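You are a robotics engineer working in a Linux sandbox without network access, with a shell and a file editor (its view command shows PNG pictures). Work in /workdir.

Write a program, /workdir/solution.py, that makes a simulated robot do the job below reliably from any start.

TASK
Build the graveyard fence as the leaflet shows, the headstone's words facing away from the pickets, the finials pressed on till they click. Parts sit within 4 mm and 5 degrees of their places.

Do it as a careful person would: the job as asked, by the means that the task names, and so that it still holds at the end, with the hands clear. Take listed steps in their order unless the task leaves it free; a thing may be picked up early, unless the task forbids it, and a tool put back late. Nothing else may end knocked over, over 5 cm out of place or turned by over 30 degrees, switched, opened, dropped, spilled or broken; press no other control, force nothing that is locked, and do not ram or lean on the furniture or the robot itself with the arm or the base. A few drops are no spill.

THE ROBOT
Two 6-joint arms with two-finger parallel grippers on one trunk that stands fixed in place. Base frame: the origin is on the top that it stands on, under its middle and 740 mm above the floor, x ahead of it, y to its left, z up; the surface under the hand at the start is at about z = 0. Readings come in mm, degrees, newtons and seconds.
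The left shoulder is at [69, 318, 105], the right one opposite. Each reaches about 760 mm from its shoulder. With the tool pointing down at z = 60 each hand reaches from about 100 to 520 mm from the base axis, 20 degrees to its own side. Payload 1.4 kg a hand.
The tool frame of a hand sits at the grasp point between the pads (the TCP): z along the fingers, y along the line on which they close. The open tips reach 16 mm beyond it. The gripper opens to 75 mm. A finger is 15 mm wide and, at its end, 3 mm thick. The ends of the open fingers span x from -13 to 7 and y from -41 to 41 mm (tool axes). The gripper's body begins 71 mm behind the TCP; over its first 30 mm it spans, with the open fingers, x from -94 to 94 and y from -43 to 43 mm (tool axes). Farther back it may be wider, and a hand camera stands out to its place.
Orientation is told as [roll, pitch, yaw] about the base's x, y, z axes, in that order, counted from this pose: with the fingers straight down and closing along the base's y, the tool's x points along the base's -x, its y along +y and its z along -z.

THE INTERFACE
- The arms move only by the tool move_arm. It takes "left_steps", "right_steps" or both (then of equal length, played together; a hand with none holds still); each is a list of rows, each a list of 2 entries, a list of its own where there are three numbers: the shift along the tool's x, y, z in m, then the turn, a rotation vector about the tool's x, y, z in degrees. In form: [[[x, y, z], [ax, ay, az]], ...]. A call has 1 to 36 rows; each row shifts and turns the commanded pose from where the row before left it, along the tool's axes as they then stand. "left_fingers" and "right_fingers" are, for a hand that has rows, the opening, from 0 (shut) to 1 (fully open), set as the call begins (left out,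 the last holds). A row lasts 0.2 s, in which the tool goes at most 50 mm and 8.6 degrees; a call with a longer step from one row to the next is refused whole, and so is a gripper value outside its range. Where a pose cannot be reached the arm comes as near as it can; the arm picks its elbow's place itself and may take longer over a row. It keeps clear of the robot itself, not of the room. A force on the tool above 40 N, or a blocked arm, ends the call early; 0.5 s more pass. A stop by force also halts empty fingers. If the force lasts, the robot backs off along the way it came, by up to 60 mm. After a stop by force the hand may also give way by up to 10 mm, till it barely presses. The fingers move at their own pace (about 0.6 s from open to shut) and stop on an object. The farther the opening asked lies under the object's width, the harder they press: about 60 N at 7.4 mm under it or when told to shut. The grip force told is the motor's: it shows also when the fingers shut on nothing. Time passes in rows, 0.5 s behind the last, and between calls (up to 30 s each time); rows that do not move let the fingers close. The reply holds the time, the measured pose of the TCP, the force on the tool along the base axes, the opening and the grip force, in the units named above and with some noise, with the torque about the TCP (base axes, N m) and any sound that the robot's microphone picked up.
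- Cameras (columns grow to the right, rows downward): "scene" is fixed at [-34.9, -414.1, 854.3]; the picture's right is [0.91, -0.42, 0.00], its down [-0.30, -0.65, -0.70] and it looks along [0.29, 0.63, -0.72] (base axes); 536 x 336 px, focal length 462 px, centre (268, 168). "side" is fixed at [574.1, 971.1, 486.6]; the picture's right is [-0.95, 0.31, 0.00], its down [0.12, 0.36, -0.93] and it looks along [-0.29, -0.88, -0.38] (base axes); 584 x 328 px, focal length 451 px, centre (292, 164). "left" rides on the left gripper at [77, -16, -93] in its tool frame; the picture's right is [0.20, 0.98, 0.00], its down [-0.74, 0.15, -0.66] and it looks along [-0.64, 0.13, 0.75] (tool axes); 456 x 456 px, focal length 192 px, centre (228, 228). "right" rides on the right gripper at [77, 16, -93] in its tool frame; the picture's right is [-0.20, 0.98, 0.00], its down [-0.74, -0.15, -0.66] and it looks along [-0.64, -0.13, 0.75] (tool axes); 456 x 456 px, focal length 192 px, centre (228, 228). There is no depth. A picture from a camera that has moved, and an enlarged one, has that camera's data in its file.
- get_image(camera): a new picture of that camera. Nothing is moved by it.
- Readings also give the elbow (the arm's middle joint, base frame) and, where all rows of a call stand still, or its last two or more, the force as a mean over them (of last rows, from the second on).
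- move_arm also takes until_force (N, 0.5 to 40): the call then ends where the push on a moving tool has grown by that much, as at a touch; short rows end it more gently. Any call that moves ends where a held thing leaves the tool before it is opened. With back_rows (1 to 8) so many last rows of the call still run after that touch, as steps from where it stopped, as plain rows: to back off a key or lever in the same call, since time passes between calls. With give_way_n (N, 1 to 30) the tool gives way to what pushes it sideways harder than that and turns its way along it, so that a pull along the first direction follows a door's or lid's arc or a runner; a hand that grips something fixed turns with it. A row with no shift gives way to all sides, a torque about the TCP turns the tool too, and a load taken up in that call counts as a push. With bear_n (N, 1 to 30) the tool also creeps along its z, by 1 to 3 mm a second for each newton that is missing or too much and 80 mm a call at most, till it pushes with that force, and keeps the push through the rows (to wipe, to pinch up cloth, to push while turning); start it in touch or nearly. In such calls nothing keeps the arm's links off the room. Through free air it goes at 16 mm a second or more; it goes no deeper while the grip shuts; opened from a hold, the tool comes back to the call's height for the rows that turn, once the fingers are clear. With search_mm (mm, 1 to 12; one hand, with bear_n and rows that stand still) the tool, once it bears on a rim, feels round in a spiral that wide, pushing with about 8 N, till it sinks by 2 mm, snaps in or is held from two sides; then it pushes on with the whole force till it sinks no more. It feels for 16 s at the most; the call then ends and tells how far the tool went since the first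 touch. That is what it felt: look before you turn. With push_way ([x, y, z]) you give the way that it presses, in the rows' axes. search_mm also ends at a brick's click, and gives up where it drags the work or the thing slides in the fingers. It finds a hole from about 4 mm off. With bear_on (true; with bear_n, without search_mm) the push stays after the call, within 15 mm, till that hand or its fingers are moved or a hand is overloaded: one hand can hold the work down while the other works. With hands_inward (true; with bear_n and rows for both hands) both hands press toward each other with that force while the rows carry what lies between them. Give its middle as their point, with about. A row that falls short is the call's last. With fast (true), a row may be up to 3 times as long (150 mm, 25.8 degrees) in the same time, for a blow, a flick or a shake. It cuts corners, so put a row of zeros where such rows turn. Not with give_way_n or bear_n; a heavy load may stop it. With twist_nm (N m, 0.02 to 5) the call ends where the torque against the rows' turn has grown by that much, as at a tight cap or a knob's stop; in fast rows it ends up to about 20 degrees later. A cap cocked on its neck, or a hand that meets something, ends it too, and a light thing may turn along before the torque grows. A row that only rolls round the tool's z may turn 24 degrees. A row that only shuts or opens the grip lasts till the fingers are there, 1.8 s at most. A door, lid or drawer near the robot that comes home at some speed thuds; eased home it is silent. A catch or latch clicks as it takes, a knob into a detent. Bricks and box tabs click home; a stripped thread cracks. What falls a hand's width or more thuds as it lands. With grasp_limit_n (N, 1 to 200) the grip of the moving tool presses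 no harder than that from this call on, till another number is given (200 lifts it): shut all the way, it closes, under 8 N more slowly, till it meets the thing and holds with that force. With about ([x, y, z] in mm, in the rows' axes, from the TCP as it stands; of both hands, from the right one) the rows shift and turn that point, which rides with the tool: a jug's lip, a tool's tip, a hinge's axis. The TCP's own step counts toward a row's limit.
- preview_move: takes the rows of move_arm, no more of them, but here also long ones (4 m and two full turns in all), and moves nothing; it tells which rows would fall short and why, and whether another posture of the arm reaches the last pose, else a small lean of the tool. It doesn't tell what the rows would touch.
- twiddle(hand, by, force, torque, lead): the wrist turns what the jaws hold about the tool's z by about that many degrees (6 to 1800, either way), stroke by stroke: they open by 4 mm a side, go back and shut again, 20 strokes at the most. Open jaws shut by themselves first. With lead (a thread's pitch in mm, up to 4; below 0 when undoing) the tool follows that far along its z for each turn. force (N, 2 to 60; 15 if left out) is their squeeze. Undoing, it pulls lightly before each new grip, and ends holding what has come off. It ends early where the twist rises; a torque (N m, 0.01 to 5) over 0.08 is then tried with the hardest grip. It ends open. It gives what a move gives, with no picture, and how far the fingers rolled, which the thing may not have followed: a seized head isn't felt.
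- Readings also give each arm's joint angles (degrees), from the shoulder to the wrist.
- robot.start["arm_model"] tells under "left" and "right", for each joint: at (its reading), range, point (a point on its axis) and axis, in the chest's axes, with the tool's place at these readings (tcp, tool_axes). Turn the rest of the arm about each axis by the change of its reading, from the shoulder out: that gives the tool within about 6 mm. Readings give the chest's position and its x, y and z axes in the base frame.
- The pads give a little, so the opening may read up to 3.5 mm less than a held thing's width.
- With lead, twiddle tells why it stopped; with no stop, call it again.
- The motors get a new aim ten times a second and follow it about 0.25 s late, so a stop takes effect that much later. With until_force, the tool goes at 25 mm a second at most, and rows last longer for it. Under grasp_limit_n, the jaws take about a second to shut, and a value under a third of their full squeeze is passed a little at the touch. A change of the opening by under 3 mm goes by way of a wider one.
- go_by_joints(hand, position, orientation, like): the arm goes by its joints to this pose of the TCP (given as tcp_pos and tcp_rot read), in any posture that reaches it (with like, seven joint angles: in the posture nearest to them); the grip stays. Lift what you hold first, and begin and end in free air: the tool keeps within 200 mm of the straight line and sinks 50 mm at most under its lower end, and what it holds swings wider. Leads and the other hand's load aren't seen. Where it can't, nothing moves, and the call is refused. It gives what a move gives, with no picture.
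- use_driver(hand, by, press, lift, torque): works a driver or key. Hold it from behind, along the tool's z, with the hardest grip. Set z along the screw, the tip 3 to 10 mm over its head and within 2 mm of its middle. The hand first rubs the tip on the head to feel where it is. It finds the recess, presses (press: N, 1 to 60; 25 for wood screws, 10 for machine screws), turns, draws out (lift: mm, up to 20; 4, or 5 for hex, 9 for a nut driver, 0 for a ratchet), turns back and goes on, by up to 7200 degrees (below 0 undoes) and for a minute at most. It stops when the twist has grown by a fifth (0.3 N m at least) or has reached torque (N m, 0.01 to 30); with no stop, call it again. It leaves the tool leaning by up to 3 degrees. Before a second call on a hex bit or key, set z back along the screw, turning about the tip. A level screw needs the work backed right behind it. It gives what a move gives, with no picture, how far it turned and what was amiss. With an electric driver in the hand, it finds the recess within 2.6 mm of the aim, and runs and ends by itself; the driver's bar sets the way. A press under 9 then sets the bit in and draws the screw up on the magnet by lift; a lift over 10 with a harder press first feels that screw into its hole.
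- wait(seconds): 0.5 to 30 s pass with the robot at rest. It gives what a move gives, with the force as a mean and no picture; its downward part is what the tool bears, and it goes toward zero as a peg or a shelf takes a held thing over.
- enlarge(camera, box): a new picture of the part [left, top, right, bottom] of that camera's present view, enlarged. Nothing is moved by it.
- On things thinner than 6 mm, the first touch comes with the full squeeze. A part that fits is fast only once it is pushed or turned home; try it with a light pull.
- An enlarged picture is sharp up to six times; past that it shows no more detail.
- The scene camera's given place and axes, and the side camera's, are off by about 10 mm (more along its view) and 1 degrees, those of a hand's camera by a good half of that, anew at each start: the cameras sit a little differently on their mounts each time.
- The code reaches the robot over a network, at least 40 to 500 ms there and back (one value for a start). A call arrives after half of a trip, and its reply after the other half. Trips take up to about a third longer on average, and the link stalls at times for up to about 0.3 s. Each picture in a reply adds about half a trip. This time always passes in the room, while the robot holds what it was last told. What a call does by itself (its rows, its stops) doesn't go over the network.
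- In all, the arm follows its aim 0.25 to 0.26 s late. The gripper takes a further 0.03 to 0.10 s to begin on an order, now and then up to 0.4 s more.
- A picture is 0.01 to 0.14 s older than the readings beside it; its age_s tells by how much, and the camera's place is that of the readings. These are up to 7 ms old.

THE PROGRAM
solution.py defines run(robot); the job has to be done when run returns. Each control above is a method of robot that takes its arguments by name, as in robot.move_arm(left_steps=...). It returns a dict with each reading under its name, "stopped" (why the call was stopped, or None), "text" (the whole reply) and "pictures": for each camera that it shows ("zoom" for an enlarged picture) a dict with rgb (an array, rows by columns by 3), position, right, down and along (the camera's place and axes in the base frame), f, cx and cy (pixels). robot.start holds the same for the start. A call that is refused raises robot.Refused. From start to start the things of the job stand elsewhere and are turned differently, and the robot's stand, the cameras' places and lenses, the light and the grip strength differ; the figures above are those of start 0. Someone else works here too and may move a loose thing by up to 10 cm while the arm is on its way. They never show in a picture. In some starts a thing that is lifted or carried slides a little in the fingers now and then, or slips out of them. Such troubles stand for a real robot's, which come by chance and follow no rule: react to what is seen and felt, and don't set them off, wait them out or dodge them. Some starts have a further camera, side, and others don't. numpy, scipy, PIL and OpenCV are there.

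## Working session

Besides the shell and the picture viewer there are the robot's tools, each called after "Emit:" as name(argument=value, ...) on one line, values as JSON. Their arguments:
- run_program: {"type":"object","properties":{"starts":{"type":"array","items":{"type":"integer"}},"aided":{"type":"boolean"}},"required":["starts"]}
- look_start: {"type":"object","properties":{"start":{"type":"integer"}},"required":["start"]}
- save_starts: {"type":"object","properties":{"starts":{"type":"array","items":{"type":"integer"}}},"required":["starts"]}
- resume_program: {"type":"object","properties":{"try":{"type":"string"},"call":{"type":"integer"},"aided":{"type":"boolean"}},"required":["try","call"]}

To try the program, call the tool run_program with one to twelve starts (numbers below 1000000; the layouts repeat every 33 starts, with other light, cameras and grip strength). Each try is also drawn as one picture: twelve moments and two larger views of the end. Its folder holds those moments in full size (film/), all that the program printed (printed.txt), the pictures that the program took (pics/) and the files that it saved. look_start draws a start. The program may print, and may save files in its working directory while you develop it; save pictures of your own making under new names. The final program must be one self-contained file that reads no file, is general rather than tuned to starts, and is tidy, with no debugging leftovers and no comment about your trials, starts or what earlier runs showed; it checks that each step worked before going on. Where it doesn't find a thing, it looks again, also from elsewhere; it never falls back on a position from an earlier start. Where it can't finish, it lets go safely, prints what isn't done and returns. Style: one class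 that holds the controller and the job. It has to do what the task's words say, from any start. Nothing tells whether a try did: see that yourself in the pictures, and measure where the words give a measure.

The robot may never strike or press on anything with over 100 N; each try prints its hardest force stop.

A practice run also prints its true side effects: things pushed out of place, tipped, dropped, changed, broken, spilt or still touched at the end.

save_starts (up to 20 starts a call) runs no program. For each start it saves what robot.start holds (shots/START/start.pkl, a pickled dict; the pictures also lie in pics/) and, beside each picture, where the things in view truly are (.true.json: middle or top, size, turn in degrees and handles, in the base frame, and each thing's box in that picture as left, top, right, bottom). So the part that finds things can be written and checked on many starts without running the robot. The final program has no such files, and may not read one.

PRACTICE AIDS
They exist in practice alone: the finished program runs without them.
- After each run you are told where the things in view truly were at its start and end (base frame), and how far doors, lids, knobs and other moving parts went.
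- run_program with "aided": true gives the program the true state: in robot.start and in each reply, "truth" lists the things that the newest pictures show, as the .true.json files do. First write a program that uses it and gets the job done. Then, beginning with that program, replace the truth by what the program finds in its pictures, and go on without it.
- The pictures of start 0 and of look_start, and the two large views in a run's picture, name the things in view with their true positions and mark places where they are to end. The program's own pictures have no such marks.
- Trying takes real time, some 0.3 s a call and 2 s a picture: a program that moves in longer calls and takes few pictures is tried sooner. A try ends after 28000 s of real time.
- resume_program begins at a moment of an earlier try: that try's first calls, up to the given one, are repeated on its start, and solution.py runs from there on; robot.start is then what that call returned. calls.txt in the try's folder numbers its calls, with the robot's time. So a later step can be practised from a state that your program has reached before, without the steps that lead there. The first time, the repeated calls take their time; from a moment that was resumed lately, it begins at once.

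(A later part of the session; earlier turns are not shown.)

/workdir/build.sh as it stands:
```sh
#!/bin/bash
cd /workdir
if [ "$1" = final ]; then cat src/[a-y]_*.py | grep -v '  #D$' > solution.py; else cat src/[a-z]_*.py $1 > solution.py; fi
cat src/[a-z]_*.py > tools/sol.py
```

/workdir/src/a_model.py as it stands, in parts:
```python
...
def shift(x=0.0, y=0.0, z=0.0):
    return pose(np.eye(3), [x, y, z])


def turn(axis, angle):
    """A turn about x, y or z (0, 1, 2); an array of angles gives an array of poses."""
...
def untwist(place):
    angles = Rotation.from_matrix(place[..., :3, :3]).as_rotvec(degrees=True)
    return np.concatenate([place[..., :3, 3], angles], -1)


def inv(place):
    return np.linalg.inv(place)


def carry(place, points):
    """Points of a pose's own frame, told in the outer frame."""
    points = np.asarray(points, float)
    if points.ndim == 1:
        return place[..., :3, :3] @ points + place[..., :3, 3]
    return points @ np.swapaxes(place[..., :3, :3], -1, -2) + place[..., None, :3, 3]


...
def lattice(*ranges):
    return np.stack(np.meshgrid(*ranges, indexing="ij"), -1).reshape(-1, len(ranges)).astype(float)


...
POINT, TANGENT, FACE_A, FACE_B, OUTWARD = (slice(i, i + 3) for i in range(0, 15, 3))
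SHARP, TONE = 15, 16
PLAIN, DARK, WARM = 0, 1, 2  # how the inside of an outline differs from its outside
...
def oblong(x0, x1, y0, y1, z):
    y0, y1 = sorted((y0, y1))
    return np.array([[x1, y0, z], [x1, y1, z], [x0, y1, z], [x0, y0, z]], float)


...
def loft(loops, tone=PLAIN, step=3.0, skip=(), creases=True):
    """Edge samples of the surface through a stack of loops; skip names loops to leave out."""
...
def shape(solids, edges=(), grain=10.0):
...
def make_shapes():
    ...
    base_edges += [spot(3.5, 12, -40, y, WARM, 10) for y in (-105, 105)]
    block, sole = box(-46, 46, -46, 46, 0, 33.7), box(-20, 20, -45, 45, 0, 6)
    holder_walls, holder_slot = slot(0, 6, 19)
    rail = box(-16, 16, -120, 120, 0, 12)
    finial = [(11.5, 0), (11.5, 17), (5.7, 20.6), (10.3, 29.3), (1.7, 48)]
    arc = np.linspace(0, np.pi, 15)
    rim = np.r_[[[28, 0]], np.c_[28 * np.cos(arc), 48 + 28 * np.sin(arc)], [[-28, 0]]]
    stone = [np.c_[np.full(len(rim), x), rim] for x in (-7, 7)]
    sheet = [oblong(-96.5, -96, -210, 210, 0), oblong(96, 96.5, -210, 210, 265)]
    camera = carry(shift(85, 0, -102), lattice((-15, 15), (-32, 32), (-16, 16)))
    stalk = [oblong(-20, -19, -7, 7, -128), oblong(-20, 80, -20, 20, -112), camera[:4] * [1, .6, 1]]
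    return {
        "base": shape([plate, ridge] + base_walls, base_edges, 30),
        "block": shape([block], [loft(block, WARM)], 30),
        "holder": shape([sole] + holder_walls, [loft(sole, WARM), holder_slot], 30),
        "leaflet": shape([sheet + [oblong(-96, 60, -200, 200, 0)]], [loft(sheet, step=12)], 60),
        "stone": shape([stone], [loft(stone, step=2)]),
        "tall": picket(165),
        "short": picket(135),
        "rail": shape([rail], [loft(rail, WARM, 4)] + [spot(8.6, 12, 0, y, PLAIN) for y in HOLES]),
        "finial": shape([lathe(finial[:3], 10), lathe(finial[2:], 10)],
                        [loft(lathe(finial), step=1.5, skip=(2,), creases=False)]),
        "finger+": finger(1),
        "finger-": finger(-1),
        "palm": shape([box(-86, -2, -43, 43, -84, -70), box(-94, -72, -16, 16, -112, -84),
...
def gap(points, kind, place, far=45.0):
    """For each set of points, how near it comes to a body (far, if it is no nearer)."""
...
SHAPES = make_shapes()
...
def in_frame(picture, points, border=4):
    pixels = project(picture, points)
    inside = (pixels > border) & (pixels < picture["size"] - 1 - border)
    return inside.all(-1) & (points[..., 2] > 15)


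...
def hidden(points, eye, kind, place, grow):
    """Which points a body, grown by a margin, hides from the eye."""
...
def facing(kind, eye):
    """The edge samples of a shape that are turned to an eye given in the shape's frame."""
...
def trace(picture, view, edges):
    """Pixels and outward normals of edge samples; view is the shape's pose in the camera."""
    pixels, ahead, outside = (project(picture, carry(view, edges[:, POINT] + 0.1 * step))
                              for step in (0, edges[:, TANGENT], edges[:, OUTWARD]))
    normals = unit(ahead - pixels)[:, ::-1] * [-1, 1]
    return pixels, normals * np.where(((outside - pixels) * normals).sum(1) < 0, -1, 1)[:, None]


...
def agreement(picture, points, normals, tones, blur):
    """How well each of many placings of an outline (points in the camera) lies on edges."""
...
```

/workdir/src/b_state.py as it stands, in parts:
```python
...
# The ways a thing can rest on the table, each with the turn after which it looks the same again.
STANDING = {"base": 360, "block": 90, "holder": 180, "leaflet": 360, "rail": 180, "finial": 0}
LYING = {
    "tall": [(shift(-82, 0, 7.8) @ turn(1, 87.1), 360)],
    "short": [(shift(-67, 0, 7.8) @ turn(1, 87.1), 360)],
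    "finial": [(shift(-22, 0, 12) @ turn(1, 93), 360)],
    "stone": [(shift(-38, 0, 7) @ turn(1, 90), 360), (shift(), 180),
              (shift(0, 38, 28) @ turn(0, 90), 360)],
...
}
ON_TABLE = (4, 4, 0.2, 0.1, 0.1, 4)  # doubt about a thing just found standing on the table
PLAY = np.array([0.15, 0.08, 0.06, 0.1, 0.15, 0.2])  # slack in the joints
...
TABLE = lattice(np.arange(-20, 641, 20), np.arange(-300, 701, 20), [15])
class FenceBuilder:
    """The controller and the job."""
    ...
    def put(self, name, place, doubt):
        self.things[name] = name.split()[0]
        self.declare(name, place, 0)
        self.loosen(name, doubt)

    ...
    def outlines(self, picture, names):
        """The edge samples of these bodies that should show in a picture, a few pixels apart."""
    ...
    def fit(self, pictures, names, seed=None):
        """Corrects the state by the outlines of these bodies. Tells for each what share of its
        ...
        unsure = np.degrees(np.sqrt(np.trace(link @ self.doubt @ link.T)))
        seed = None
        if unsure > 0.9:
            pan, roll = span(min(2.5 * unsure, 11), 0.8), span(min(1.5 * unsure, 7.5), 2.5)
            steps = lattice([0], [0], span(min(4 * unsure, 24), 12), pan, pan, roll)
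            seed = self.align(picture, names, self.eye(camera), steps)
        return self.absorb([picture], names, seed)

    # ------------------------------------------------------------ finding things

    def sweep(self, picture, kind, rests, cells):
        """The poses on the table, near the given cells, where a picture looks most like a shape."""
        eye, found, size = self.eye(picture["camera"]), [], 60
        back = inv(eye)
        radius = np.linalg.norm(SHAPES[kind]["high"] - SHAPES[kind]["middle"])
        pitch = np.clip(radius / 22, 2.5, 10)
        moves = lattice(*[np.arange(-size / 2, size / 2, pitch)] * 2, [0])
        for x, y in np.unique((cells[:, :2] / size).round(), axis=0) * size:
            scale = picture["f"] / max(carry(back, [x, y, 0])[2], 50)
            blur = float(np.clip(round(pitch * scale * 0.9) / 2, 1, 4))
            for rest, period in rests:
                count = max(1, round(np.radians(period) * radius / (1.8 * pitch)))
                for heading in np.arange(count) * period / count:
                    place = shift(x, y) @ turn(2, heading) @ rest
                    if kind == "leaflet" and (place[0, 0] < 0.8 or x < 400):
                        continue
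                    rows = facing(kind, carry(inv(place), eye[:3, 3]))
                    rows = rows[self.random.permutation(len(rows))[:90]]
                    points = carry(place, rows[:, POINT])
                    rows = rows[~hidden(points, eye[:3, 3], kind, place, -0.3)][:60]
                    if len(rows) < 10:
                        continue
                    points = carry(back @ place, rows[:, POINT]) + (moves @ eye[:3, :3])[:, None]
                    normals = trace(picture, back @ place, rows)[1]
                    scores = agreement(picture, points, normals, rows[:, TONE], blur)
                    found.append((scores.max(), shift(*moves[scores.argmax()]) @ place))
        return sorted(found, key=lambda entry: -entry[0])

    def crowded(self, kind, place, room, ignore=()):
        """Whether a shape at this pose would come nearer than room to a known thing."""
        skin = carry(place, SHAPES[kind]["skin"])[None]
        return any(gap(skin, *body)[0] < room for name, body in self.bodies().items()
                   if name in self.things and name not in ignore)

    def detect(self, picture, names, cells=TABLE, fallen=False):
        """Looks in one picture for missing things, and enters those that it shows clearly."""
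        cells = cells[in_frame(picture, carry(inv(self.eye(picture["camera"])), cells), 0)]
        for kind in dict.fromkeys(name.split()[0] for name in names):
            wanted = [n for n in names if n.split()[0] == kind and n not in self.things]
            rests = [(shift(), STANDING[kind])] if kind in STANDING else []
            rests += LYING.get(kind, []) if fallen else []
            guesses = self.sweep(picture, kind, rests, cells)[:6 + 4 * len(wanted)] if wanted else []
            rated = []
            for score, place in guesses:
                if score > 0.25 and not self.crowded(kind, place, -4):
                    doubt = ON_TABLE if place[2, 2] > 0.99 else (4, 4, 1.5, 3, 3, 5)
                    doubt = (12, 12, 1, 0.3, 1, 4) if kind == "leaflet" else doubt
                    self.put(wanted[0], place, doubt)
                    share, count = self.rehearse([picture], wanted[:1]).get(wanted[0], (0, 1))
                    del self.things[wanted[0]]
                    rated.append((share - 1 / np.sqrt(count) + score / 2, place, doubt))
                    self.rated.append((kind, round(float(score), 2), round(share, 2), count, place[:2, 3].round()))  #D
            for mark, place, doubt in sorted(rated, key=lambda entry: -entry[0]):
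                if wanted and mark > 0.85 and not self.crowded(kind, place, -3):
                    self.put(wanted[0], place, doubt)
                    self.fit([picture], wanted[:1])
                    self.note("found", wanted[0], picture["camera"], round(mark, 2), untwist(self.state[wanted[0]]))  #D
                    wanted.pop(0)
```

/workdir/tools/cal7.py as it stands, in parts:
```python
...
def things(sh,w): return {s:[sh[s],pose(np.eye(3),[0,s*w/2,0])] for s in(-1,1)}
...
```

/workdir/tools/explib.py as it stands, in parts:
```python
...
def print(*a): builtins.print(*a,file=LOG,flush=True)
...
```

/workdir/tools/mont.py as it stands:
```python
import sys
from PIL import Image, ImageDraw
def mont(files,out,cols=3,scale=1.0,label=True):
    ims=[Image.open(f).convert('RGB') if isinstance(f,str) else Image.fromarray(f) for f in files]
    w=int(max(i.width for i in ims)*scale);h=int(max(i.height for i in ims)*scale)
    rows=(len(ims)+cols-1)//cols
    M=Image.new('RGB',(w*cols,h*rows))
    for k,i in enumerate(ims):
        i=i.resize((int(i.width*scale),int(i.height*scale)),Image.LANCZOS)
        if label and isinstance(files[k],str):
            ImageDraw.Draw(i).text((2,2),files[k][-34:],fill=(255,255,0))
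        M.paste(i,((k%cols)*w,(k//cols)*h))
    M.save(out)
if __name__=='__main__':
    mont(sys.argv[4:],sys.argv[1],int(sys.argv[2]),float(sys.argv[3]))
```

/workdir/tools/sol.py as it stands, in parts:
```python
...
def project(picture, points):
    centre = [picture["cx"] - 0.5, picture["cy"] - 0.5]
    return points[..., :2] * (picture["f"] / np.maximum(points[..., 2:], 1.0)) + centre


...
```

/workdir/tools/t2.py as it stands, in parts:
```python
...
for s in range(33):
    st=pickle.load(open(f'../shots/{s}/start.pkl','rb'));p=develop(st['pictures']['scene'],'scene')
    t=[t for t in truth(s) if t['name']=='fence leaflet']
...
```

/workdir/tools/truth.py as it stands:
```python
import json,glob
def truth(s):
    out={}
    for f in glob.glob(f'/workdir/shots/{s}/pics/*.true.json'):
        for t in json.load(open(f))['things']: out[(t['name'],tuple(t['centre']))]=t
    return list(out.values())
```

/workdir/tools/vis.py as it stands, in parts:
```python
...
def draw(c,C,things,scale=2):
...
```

View /workdir/v/a.png

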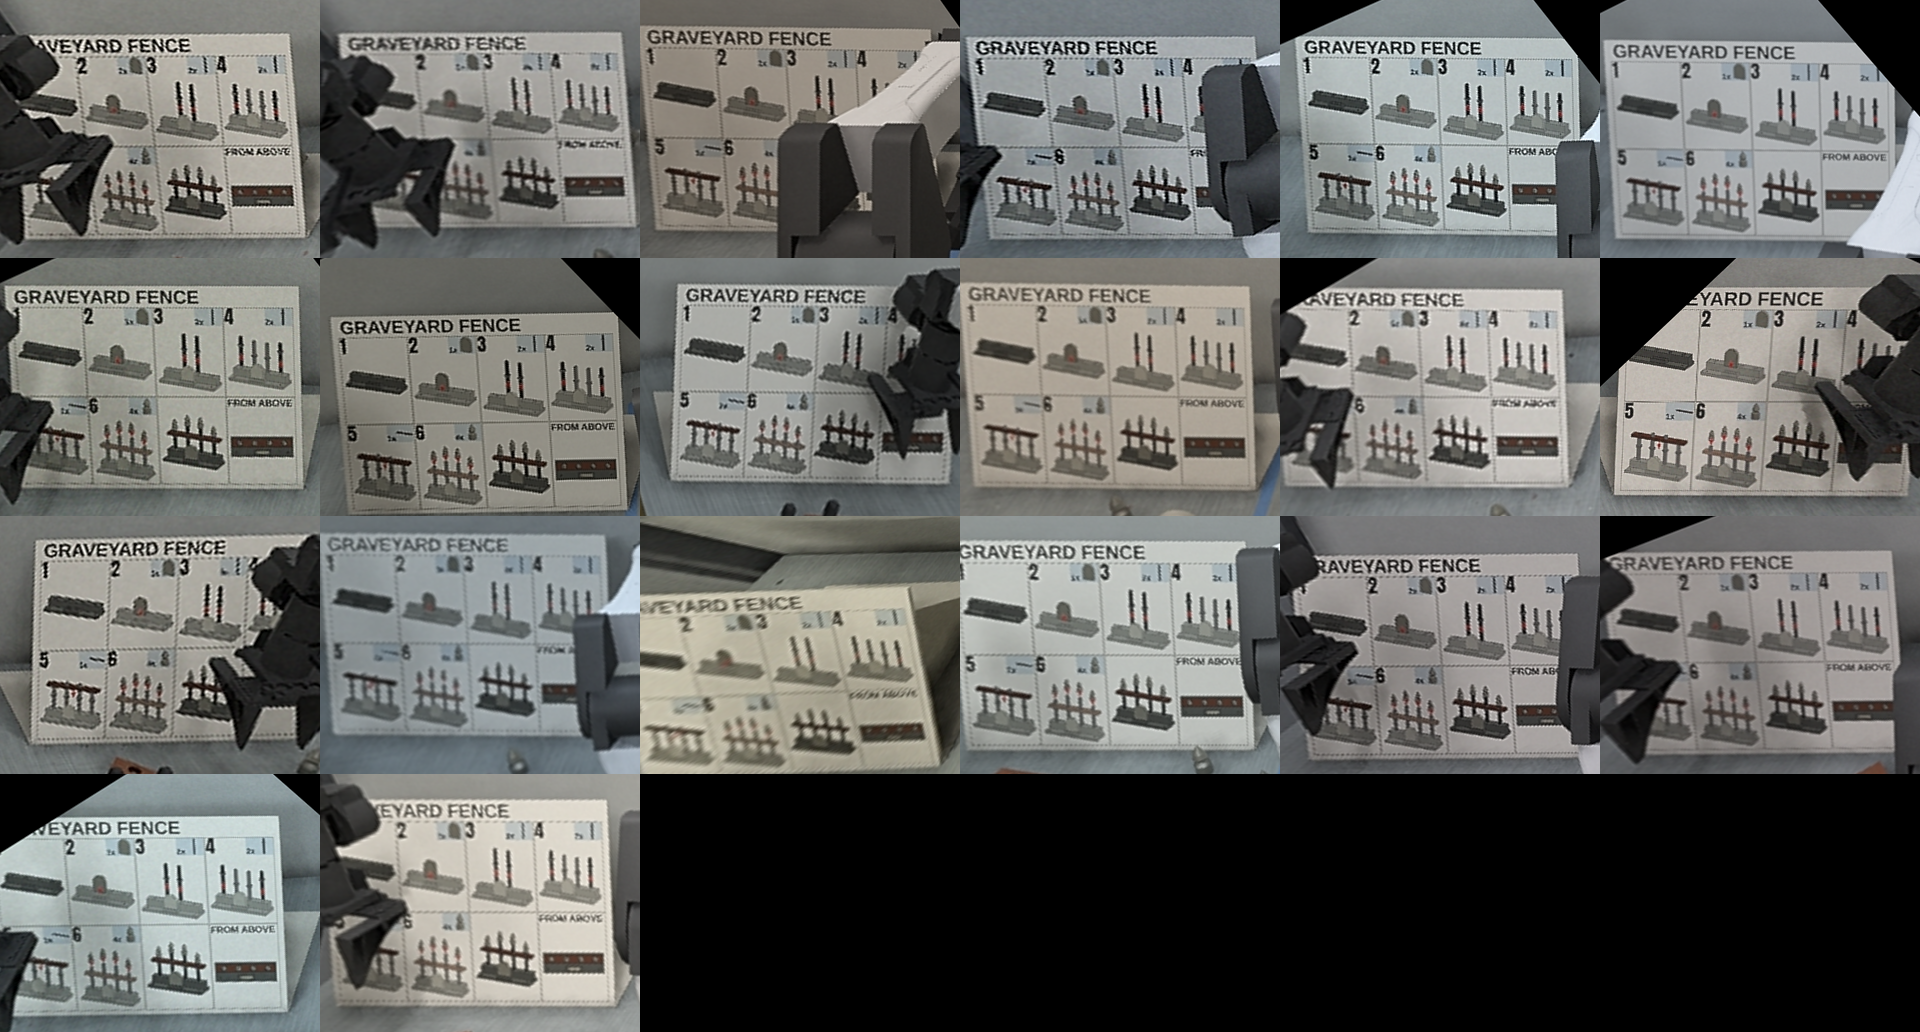

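```bash
cd /workdir && python3 - <<'EOF'
import re
a=open('src/a_model.py').read()
a=a.replace('''    sheet = [oblong(-96.5, -96, -210, 210, 0), oblong(96, 96.5, -210, 210, 265)]
''','''    raised = [loop + [0, 0, 6] for loop in stone]
    sheet = [oblong(-96.5, -96, -210, 210, 0), oblong(96, 96.5, -210, 210, 265)]
    sheet_edges = loft(sheet, DARK, 12, creases=False)
    sheet_edges[:, OUTWARD] *= -1  # the paper is brighter than what lies round it
''')
a=a.replace('''        "leaflet": shape([sheet + [oblong(-96, 60, -200, 200, 0)]], [loft(sheet, step=12)], 60),
''','''        "filled-holder": shape([sole, raised] + holder_walls,
                               [loft(sole, WARM), holder_slot, loft(raised, step=2)], 30),
        "leaflet": shape([sheet + [oblong(-96, 60, -200, 200, 0)]], [sheet_edges], 60),
''')
open('src/a_model.py','w').write(a)
b=open('src/b_state.py').read()
i=b.index('    # ------------------------------------------------------------ finding things')
b=b[:i]
b=b.replace('''STANDING = {"base": 360, "block": 90, "holder": 180, "leaflet": 360, "rail": 180, "finial": 0}''','''STANDING = {"base": 360, "block": 90, "filled-holder": 180, "holder": 180, "leaflet": 360,
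            "rail": 180, "finial": 0}''')
open('src/b_state.py','w').write(b)
open('src/c_find.py','w').write('''    # ------------------------------------------------------------ finding things

    def sweep(self, picture, kind, rests, cells):
        """The poses on the table, near the given cells, where a picture looks most like a shape."""
        eye, found = self.eye(picture["camera"]), []
        back = inv(eye)
        radius = np.linalg.norm(SHAPES[kind]["high"] - SHAPES[kind]["middle"])
        pitch, size = np.clip(radius / 22, 2.5, 10), np.clip(min(radius, eye[2, 3] / 4), 40, 150)
        moves = lattice(*[np.arange(-size / 2, size / 2, pitch)] * 2, [0])
        for x, y in np.unique((cells[:, :2] / size).round(), axis=0) * size:
            scale = picture["f"] / max(carry(back, [x, y, 0])[2], 50)
            blur = float(np.clip(round(pitch * scale * 0.9) / 2, 1, 4))
            for rest, period in rests:
                count = max(1, round(np.radians(period) * radius / (1.8 * pitch)))
                for heading in np.arange(count) * period / count:
                    place = shift(x, y) @ turn(2, heading) @ rest
                    if kind == "leaflet" and (place[0, 0] < 0.8 or x < 400):
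                        continue
                    rows = facing(kind, carry(inv(place), eye[:3, 3]))
                    rows = rows[self.random.permutation(len(rows))[:100]]
                    points = carry(place, rows[:, POINT])
                    rows = rows[~hidden(points, eye[:3, 3], kind, place, -0.3)][:70]
                    if len(rows) < 10:
                        continue
                    points = carry(back @ place, rows[:, POINT]) + (moves @ eye[:3, :3])[:, None]
                    normals = trace(picture, back @ place, rows)[1]
                    scores = agreement(picture, points, normals, rows[:, TONE], blur)
                    found.append((scores.max(), shift(*moves[scores.argmax()]) @ place))
        return sorted(found, key=lambda entry: -entry[0])

    def crowded(self, kind, place, room, ignore=()):
        """Whether a shape at this pose would come nearer than room to a known thing."""
        points = carry(place, np.vstack([SHAPES[kind]["skin"], SHAPES[kind]["middle"]]))[None]
        return any(gap(points, self.things[name], self.place(name))[0] < room
                   for name in self.things if name not in ignore)

    def rate(self, picture, name, place, doubt):
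        """How clearly a picture shows a thing near this pose; from CLEAR on it is believed."""
        state, before = dict(self.state), self.doubt.copy()
        self.put(name, place, doubt)
        share, count = self.fit([picture], [name]).get(name, (0, 1))
        mark, rows = 0, self.outlines(picture, [name]).get(name)
        if rows is not None:
            view = inv(self.eye(picture["camera"])) @ self.state[name]
            match = agreement(picture, carry(view, rows[:, POINT]), trace(picture, view, rows)[1],
                              rows[:, TONE], float(np.clip(round(picture["f"] / view[2, 3]), 1, 2)))
            mark = (share + match) / 2 - 1 / np.sqrt(count)
            self.rated.append((name, round(float(mark), 2), round(float(match), 2), round(float(share), 2), int(count), self.state[name][:2, 3].round()))  #D
        del self.things[name]
        self.state.update(state)
        self.doubt = np.pad(before, (0, len(self.doubt) - len(before)))
        return mark

    def detect(self, picture, names, cells=TABLE, fallen=False):
        """Looks in one picture for missing things, and enters those that it shows clearly."""
        cells = cells[in_frame(picture, carry(inv(self.eye(picture["camera"])), cells), 0)]
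        for kind in dict.fromkeys(name.split()[0] for name in names if name not in self.things):
            wanted = [n for n in names if n.split()[0] == kind and n not in self.things]
            rests = [(shift(), STANDING[kind])] if kind in STANDING else []
            rests += LYING.get(kind, []) if fallen else []
            guesses = [place for score, place in self.sweep(picture, kind, rests, cells)[:14]
                       if score > 0.25] + self.sockets(kind)
            rated = []
            for place in guesses:
                if not self.crowded(kind, place, -4, ("block", "holder") * (place[2, 3] == 6)):
                    doubt = ON_TABLE if place[2, 2] > 0.99 else (4, 4, 1.5, 3, 3, 5)
                    doubt = (12, 12, 4, 1, 2, 4) if kind == "leaflet" else doubt
                    rated.append((self.rate(picture, wanted[0], place, doubt), place, doubt))
            for mark, place, doubt in sorted(rated, key=lambda entry: -entry[0]):
                if wanted and mark > CLEAR and not self.crowded(kind, place, -3, FIXTURES):
                    self.put(wanted[0], place, doubt)
                    self.fit([picture], wanted[:1])
                    self.note("found", wanted[0], picture["camera"], round(mark, 2), untwist(self.state[wanted[0]]))  #D
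                    wanted.pop(0)

    def sockets(self, kind):
        """The poses in which the picket block or the holder keeps such a part."""
        if kind in ("tall", "short") and "block" in self.things:
            return [self.state["block"] @ shift(*at) for at in lattice((-28, 28), (-28, 28), [6])]
        if kind == "stone" and "holder" in self.things:
            return [self.state["holder"] @ shift(z=6)]
        return []

''')
c=open('src/c_find.py').read()
c=c.replace('''                       if score > 0.25] + self.sockets(kind)
            rated = []
            for place in guesses:
                if not self.crowded(kind, place, -4, ("block", "holder") * (place[2, 3] == 6)):
                    doubt = ON_TABLE if place[2, 2] > 0.99 else (4, 4, 1.5, 3, 3, 5)
                    doubt = (12, 12, 4, 1, 2, 4) if kind == "leaflet" else doubt
                    rated.append((self.rate(picture, wanted[0], place, doubt), place, doubt))
''','''                       if score > 0.25 and not self.crowded(kind, place, -4)]
            rated = []
            for place in guesses + self.sockets(kind):
                doubt = ON_TABLE if place[2, 2] > 0.99 else (4, 4, 1.5, 3, 3, 5)
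                doubt = (12, 12, 4, 1, 2, 4) if kind == "leaflet" else doubt
                rated.append((self.rate(picture, wanted[0], place, doubt), place, doubt))
''')
open('src/c_find.py','w').write(c)
b=open('src/b_state.py').read()
b=b.replace('''ON_TABLE =''','''FIXTURES = ("base", "block", "holder")
CLEAR = 0.6
ON_TABLE =''')
open('src/b_state.py','w').write(b)
EOF
./build.sh; cd tools; cat > t3.py <<'EOF'
import os; os.environ['OMP_NUM_THREADS']=os.environ['OPENBLAS_NUM_THREADS']='1'
from sol import *
import sys
from truth import truth
from mont import mont
ims=[]
for s in map(int,sys.argv[1:]):
    class R: start=pickle.load(open(f'../shots/{s}/start.pkl','rb'))
    b=FenceBuilder(R);out=[];b.note=lambda *a:out.append(f"{a[1].replace(' ','')}:{a[3]:.2f}@{a[4][0]:.0f},{a[4][1]:.0f},{a[4][5]:.0f}");t0=time.time();b.rated.clear()
    names=['base','block','filled-holder','rail','leaflet 0']
    b.detect(b.lens['scene'],names)
    miss=[max([r for r in b.rated if r[0]==n],key=lambda r:r[1],default=n) for n in names if n not in b.things]
    print(s,f'{time.time()-t0:.0f}s',*out,'MISS' if miss else '',*miss,flush=True)
EOF
(python3 t3.py 0 1 2 3 4 5 6 7 8 9 > o1.txt &  python3 t3.py 10 11 12 13 14 15 16 17 18 19 > o2.txt; wait); cat o1.txt o2.txt
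```

```text
0 27s base:0.73@256,159,0 block:0.71@251,365,88 filled-holder:0.76@329,-46,-0 rail:0.82@384,273,148 MISS ('leaflet 0', 0.58, 0.64, 0.69, 124, array([602., 146.]))
1 25s base:0.78@231,196,1 block:0.73@225,398,89 filled-holder:0.73@305,-14,-1 rail:0.83@375,354,12 leaflet0:0.83@581,341,-0 
2 25s base:0.82@249,104,0 block:0.72@243,304,89 filled-holder:0.82@322,-106,179 rail:0.85@370,82,156 leaflet0:0.77@621,256,-4 
3 26s base:0.76@268,98,-0 block:0.78@261,300,90 filled-holder:0.75@343,-111,-0 rail:0.76@328,109,0 leaflet0:0.81@631,233,-11 
4 24s base:0.73@267,224,-0 block:0.74@263,433,-1 filled-holder:0.76@340,21,1 rail:0.77@378,190,148 leaflet0:0.87@606,310,6 
5 23s base:0.81@279,242,-0 block:0.78@275,449,-1 filled-holder:0.82@352,37,-0 rail:0.86@422,383,6 leaflet0:0.80@680,404,3 
6 23s base:0.82@267,219,-0 block:0.68@258,422,1 filled-holder:0.80@341,11,-0 leaflet0:0.69@656,267,11 MISS ('rail', 0.39, 0.45, 0.54, 79, array([-38., 440.]))
7 25s base:0.80@261,126,-0 block:0.73@255,333,-1 rail:0.86@381,181,165 leaflet0:0.64@604,79,1 MISS ('filled-holder', 0.32, 0.45, 0.41, 92, array([381., 186.]))
8 23s base:0.74@273,206,-0 block:0.75@266,410,-0 filled-holder:0.73@346,-1,0 rail:0.84@385,220,2 leaflet0:0.63@642,326,-4 
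9 26s base:0.79@249,104,-0 block:0.78@245,309,89 rail:0.82@413,-0,-1 leaflet0:0.67@635,216,-2 MISS ('filled-holder', 0.39, 0.52, 0.56, 43, array([317., 391.]))
10 29s base:0.81@267,116,-0 block:0.76@264,318,89 filled-holder:0.80@338,-94,179 rail:0.84@341,138,2 leaflet0:0.64@416,822,-1 
11 25s base:0.74@255,121,0 block:0.74@242,327,1 filled-holder:0.74@326,-85,0 rail:0.87@395,78,-1 leaflet0:0.60@535,22,5 
12 25s base:0.74@261,121,0 block:0.77@257,327,-0 filled-holder:0.77@337,-85,179 rail:0.81@406,319,152 MISS ('leaflet 0', 0.56, 0.64, 0.68, 100, array([619., 153.]))
13 25s base:0.79@232,98,0 block:0.74@225,301,0 filled-holder:0.80@308,-111,178 rail:0.85@337,241,-1 MISS ('leaflet 0', 0.51, 0.55, 0.66, 98, array([563.,   9.]))
14 25s base:0.64@273,304,-0 block:0.79@270,508,-1 rail:0.74@361,331,168 MISS ('filled-holder', 0.4, 0.43, 0.6, 77, array([537., 590.])) ('leaflet 0', 0.54, 0.6, 0.72, 67, array([ 592., -243.]))
15 26s base:0.76@261,176,-0 block:0.75@256,382,-0 filled-holder:0.78@337,-30,-0 rail:0.85@373,266,171 leaflet0:0.75@625,143,1 
16 22s base:0.83@243,218,0 block:0.75@237,424,1 filled-holder:0.83@319,14,0 rail:0.87@397,14,4 leaflet0:0.80@614,346,-1 
17 26s base:0.75@261,145,0 block:0.73@249,348,4 rail:0.78@141,255,-179 MISS filled-holder ('leaflet 0', 0.5, 0.53, 0.69, 84, array([573., 215.]))
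18 24s base:0.74@249,323,-0 block:0.79@243,528,0 filled-holder:0.73@324,117,1 rail:0.63@351,346,12 leaflet0:0.78@616,-238,1 
19 27s base:0.77@261,170,-1 block:0.74@257,378,-1 filled-holder:0.76@331,-37,178 rail:0.84@407,128,37 leaflet0:0.84@666,317,0 
```

```bash
cd /workdir/tools; cat > t4.py <<'EOF'
import os; os.environ['OMP_NUM_THREADS']=os.environ['OPENBLAS_NUM_THREADS']='1'
import sol
from sol import *
import sys
from mont import mont
ims=[];sol.CLEAR=0.45
for s in map(int,sys.argv[1:]):
    class R: start=pickle.load(open(f'../shots/{s}/start.pkl','rb'))
    b=FenceBuilder(R);t0=time.time();b.rated.clear();p=b.lens['scene']
    b.detect(p,['leaflet 0']);print(s,time.time()-t0,sorted(b.rated,key=lambda r:-r[1])[:2])
    P=b.state['leaflet 0']
    c=carry(P,[[96,210,265],[96,-210,265],[-96,-210,0],[-96,210,0]])
    u=project(p,carry(inv(b.eye('scene')),c))
    H=cv2.getPerspectiveTransform(u.astype('f'),np.float32([[0,0],[420,0],[420,328],[0,328]]))
    ims.append(cv2.warpPerspective(p['rgb'],H,(420,328),flags=cv2.INTER_CUBIC) if s in(16,19) else b.draw(p,1.5)[:400,380:800])
mont(ims,'../v/a.png',3)
EOF
python3 t4.py 16 19 0 12 13 8
```

```text
16 0.5378813743591309 [('leaflet 0', 0.84, 0.95, 0.9, 124, array([595., 309.])), ('leaflet 0', 0.82, 0.92, 0.9, 125, array([602., 317.]))]
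19 0.5420506000518799 [('leaflet 0', 0.89, 0.95, 1.0, 125, array([653., 303.])), ('leaflet 0', 0.89, 0.95, 1.0, 125, array([647., 295.]))]
0 0.5618984699249268 [('leaflet 0', 0.59, 0.66, 0.69, 126, array([540., 136.])), ('leaflet 0', 0.59, 0.66, 0.7, 125, array([533., 136.]))]
12 0.5840697288513184 [('leaflet 0', 0.84, 0.93, 0.94, 104, array([613., 146.])), ('leaflet 0', 0.8, 0.88, 0.91, 112, array([627., 151.]))]
13 0.5701181888580322 [('leaflet 0', 0.59, 0.66, 0.71, 118, array([554.,  27.])), ('leaflet 0', 0.59, 0.66, 0.71, 118, array([553.,  27.]))]
8 0.5398373603820801 [('leaflet 0', 0.86, 0.96, 0.94, 116, array([647., 321.])), ('leaflet 0', 0.85, 0.96, 0.93, 116, array([646., 322.]))]
```

View /workdir/v/a.png

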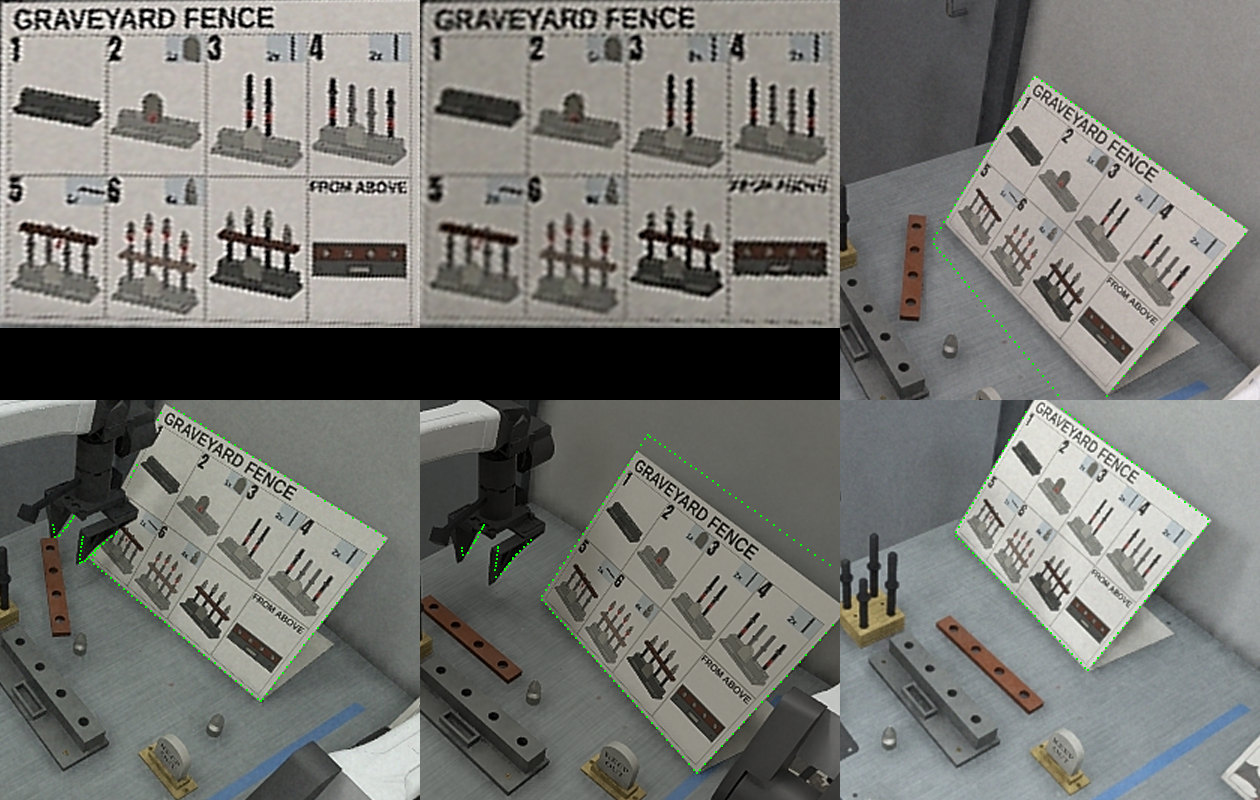

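```bash
cd /workdir/tools; cat > t5.py <<'EOF'
import os; os.environ['OMP_NUM_THREADS']=os.environ['OPENBLAS_NUM_THREADS']='1'
from sol import *
from truth import truth
for s in range(33):
    print(s,[(t['name'][:9],t['centre'],t['size'],t['yaw']) for t in truth(s) if 'leaflet' in t['name'] and 'bat' not in t['name']], end='; ' if s%2==0 else '\n')
EOF
python3 t5.py | tr -d " '" | sed 's/\.0//g'
```

```text
0[];1[]
2[(fencelea,[581,237,133],[420,193,265],-96)];3[(fencelea,[585,236,133],[420,193,265],-103)]
4[];5[]
6[];7[(fencelea,[623,83,133],[420,193,265],-90)]
8[];9[(fencelea,[602,169,133],[420,193,265],-96)]
10[(fencelea,[599,42,133],[420,193,265],-93)];11[(fencelea,[583,40,133],[420,193,265],-82)]
12[(fencelea,[606,149,133],[420,193,265],-84)];13[(fencelea,[576,26,133],[420,193,265],-104)]
14[(fencelea,[540,415,133],[420,193,265],-96)];15[(fencelea,[569,104,133],[420,193,265],-96)]
16[];17[(fencelea,[561,182,133],[420,193,265],-96)]
18[(fencelea,[534,388,133],[420,193,265],-91)];19[]
20[(fencelea,[625,333,133],[420,193,265],-89)];21[(fencelea,[612,73,133],[420,193,265],-94)]
22[];23[(fencelea,[602,318,133],[420,193,265],-90)]
24[(fencelea,[612,96,133],[420,193,265],-94)];25[(fencelea,[579,180,133],[420,193,265],-85)]
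26[(fencelea,[592,206,133],[420,193,265],-91)];27[]
28[(fencelea,[578,146,133],[420,193,265],-95)];29[]
30[];31[]
32[(fencelea,[608,216,133],[420,193,265],-83)];
```

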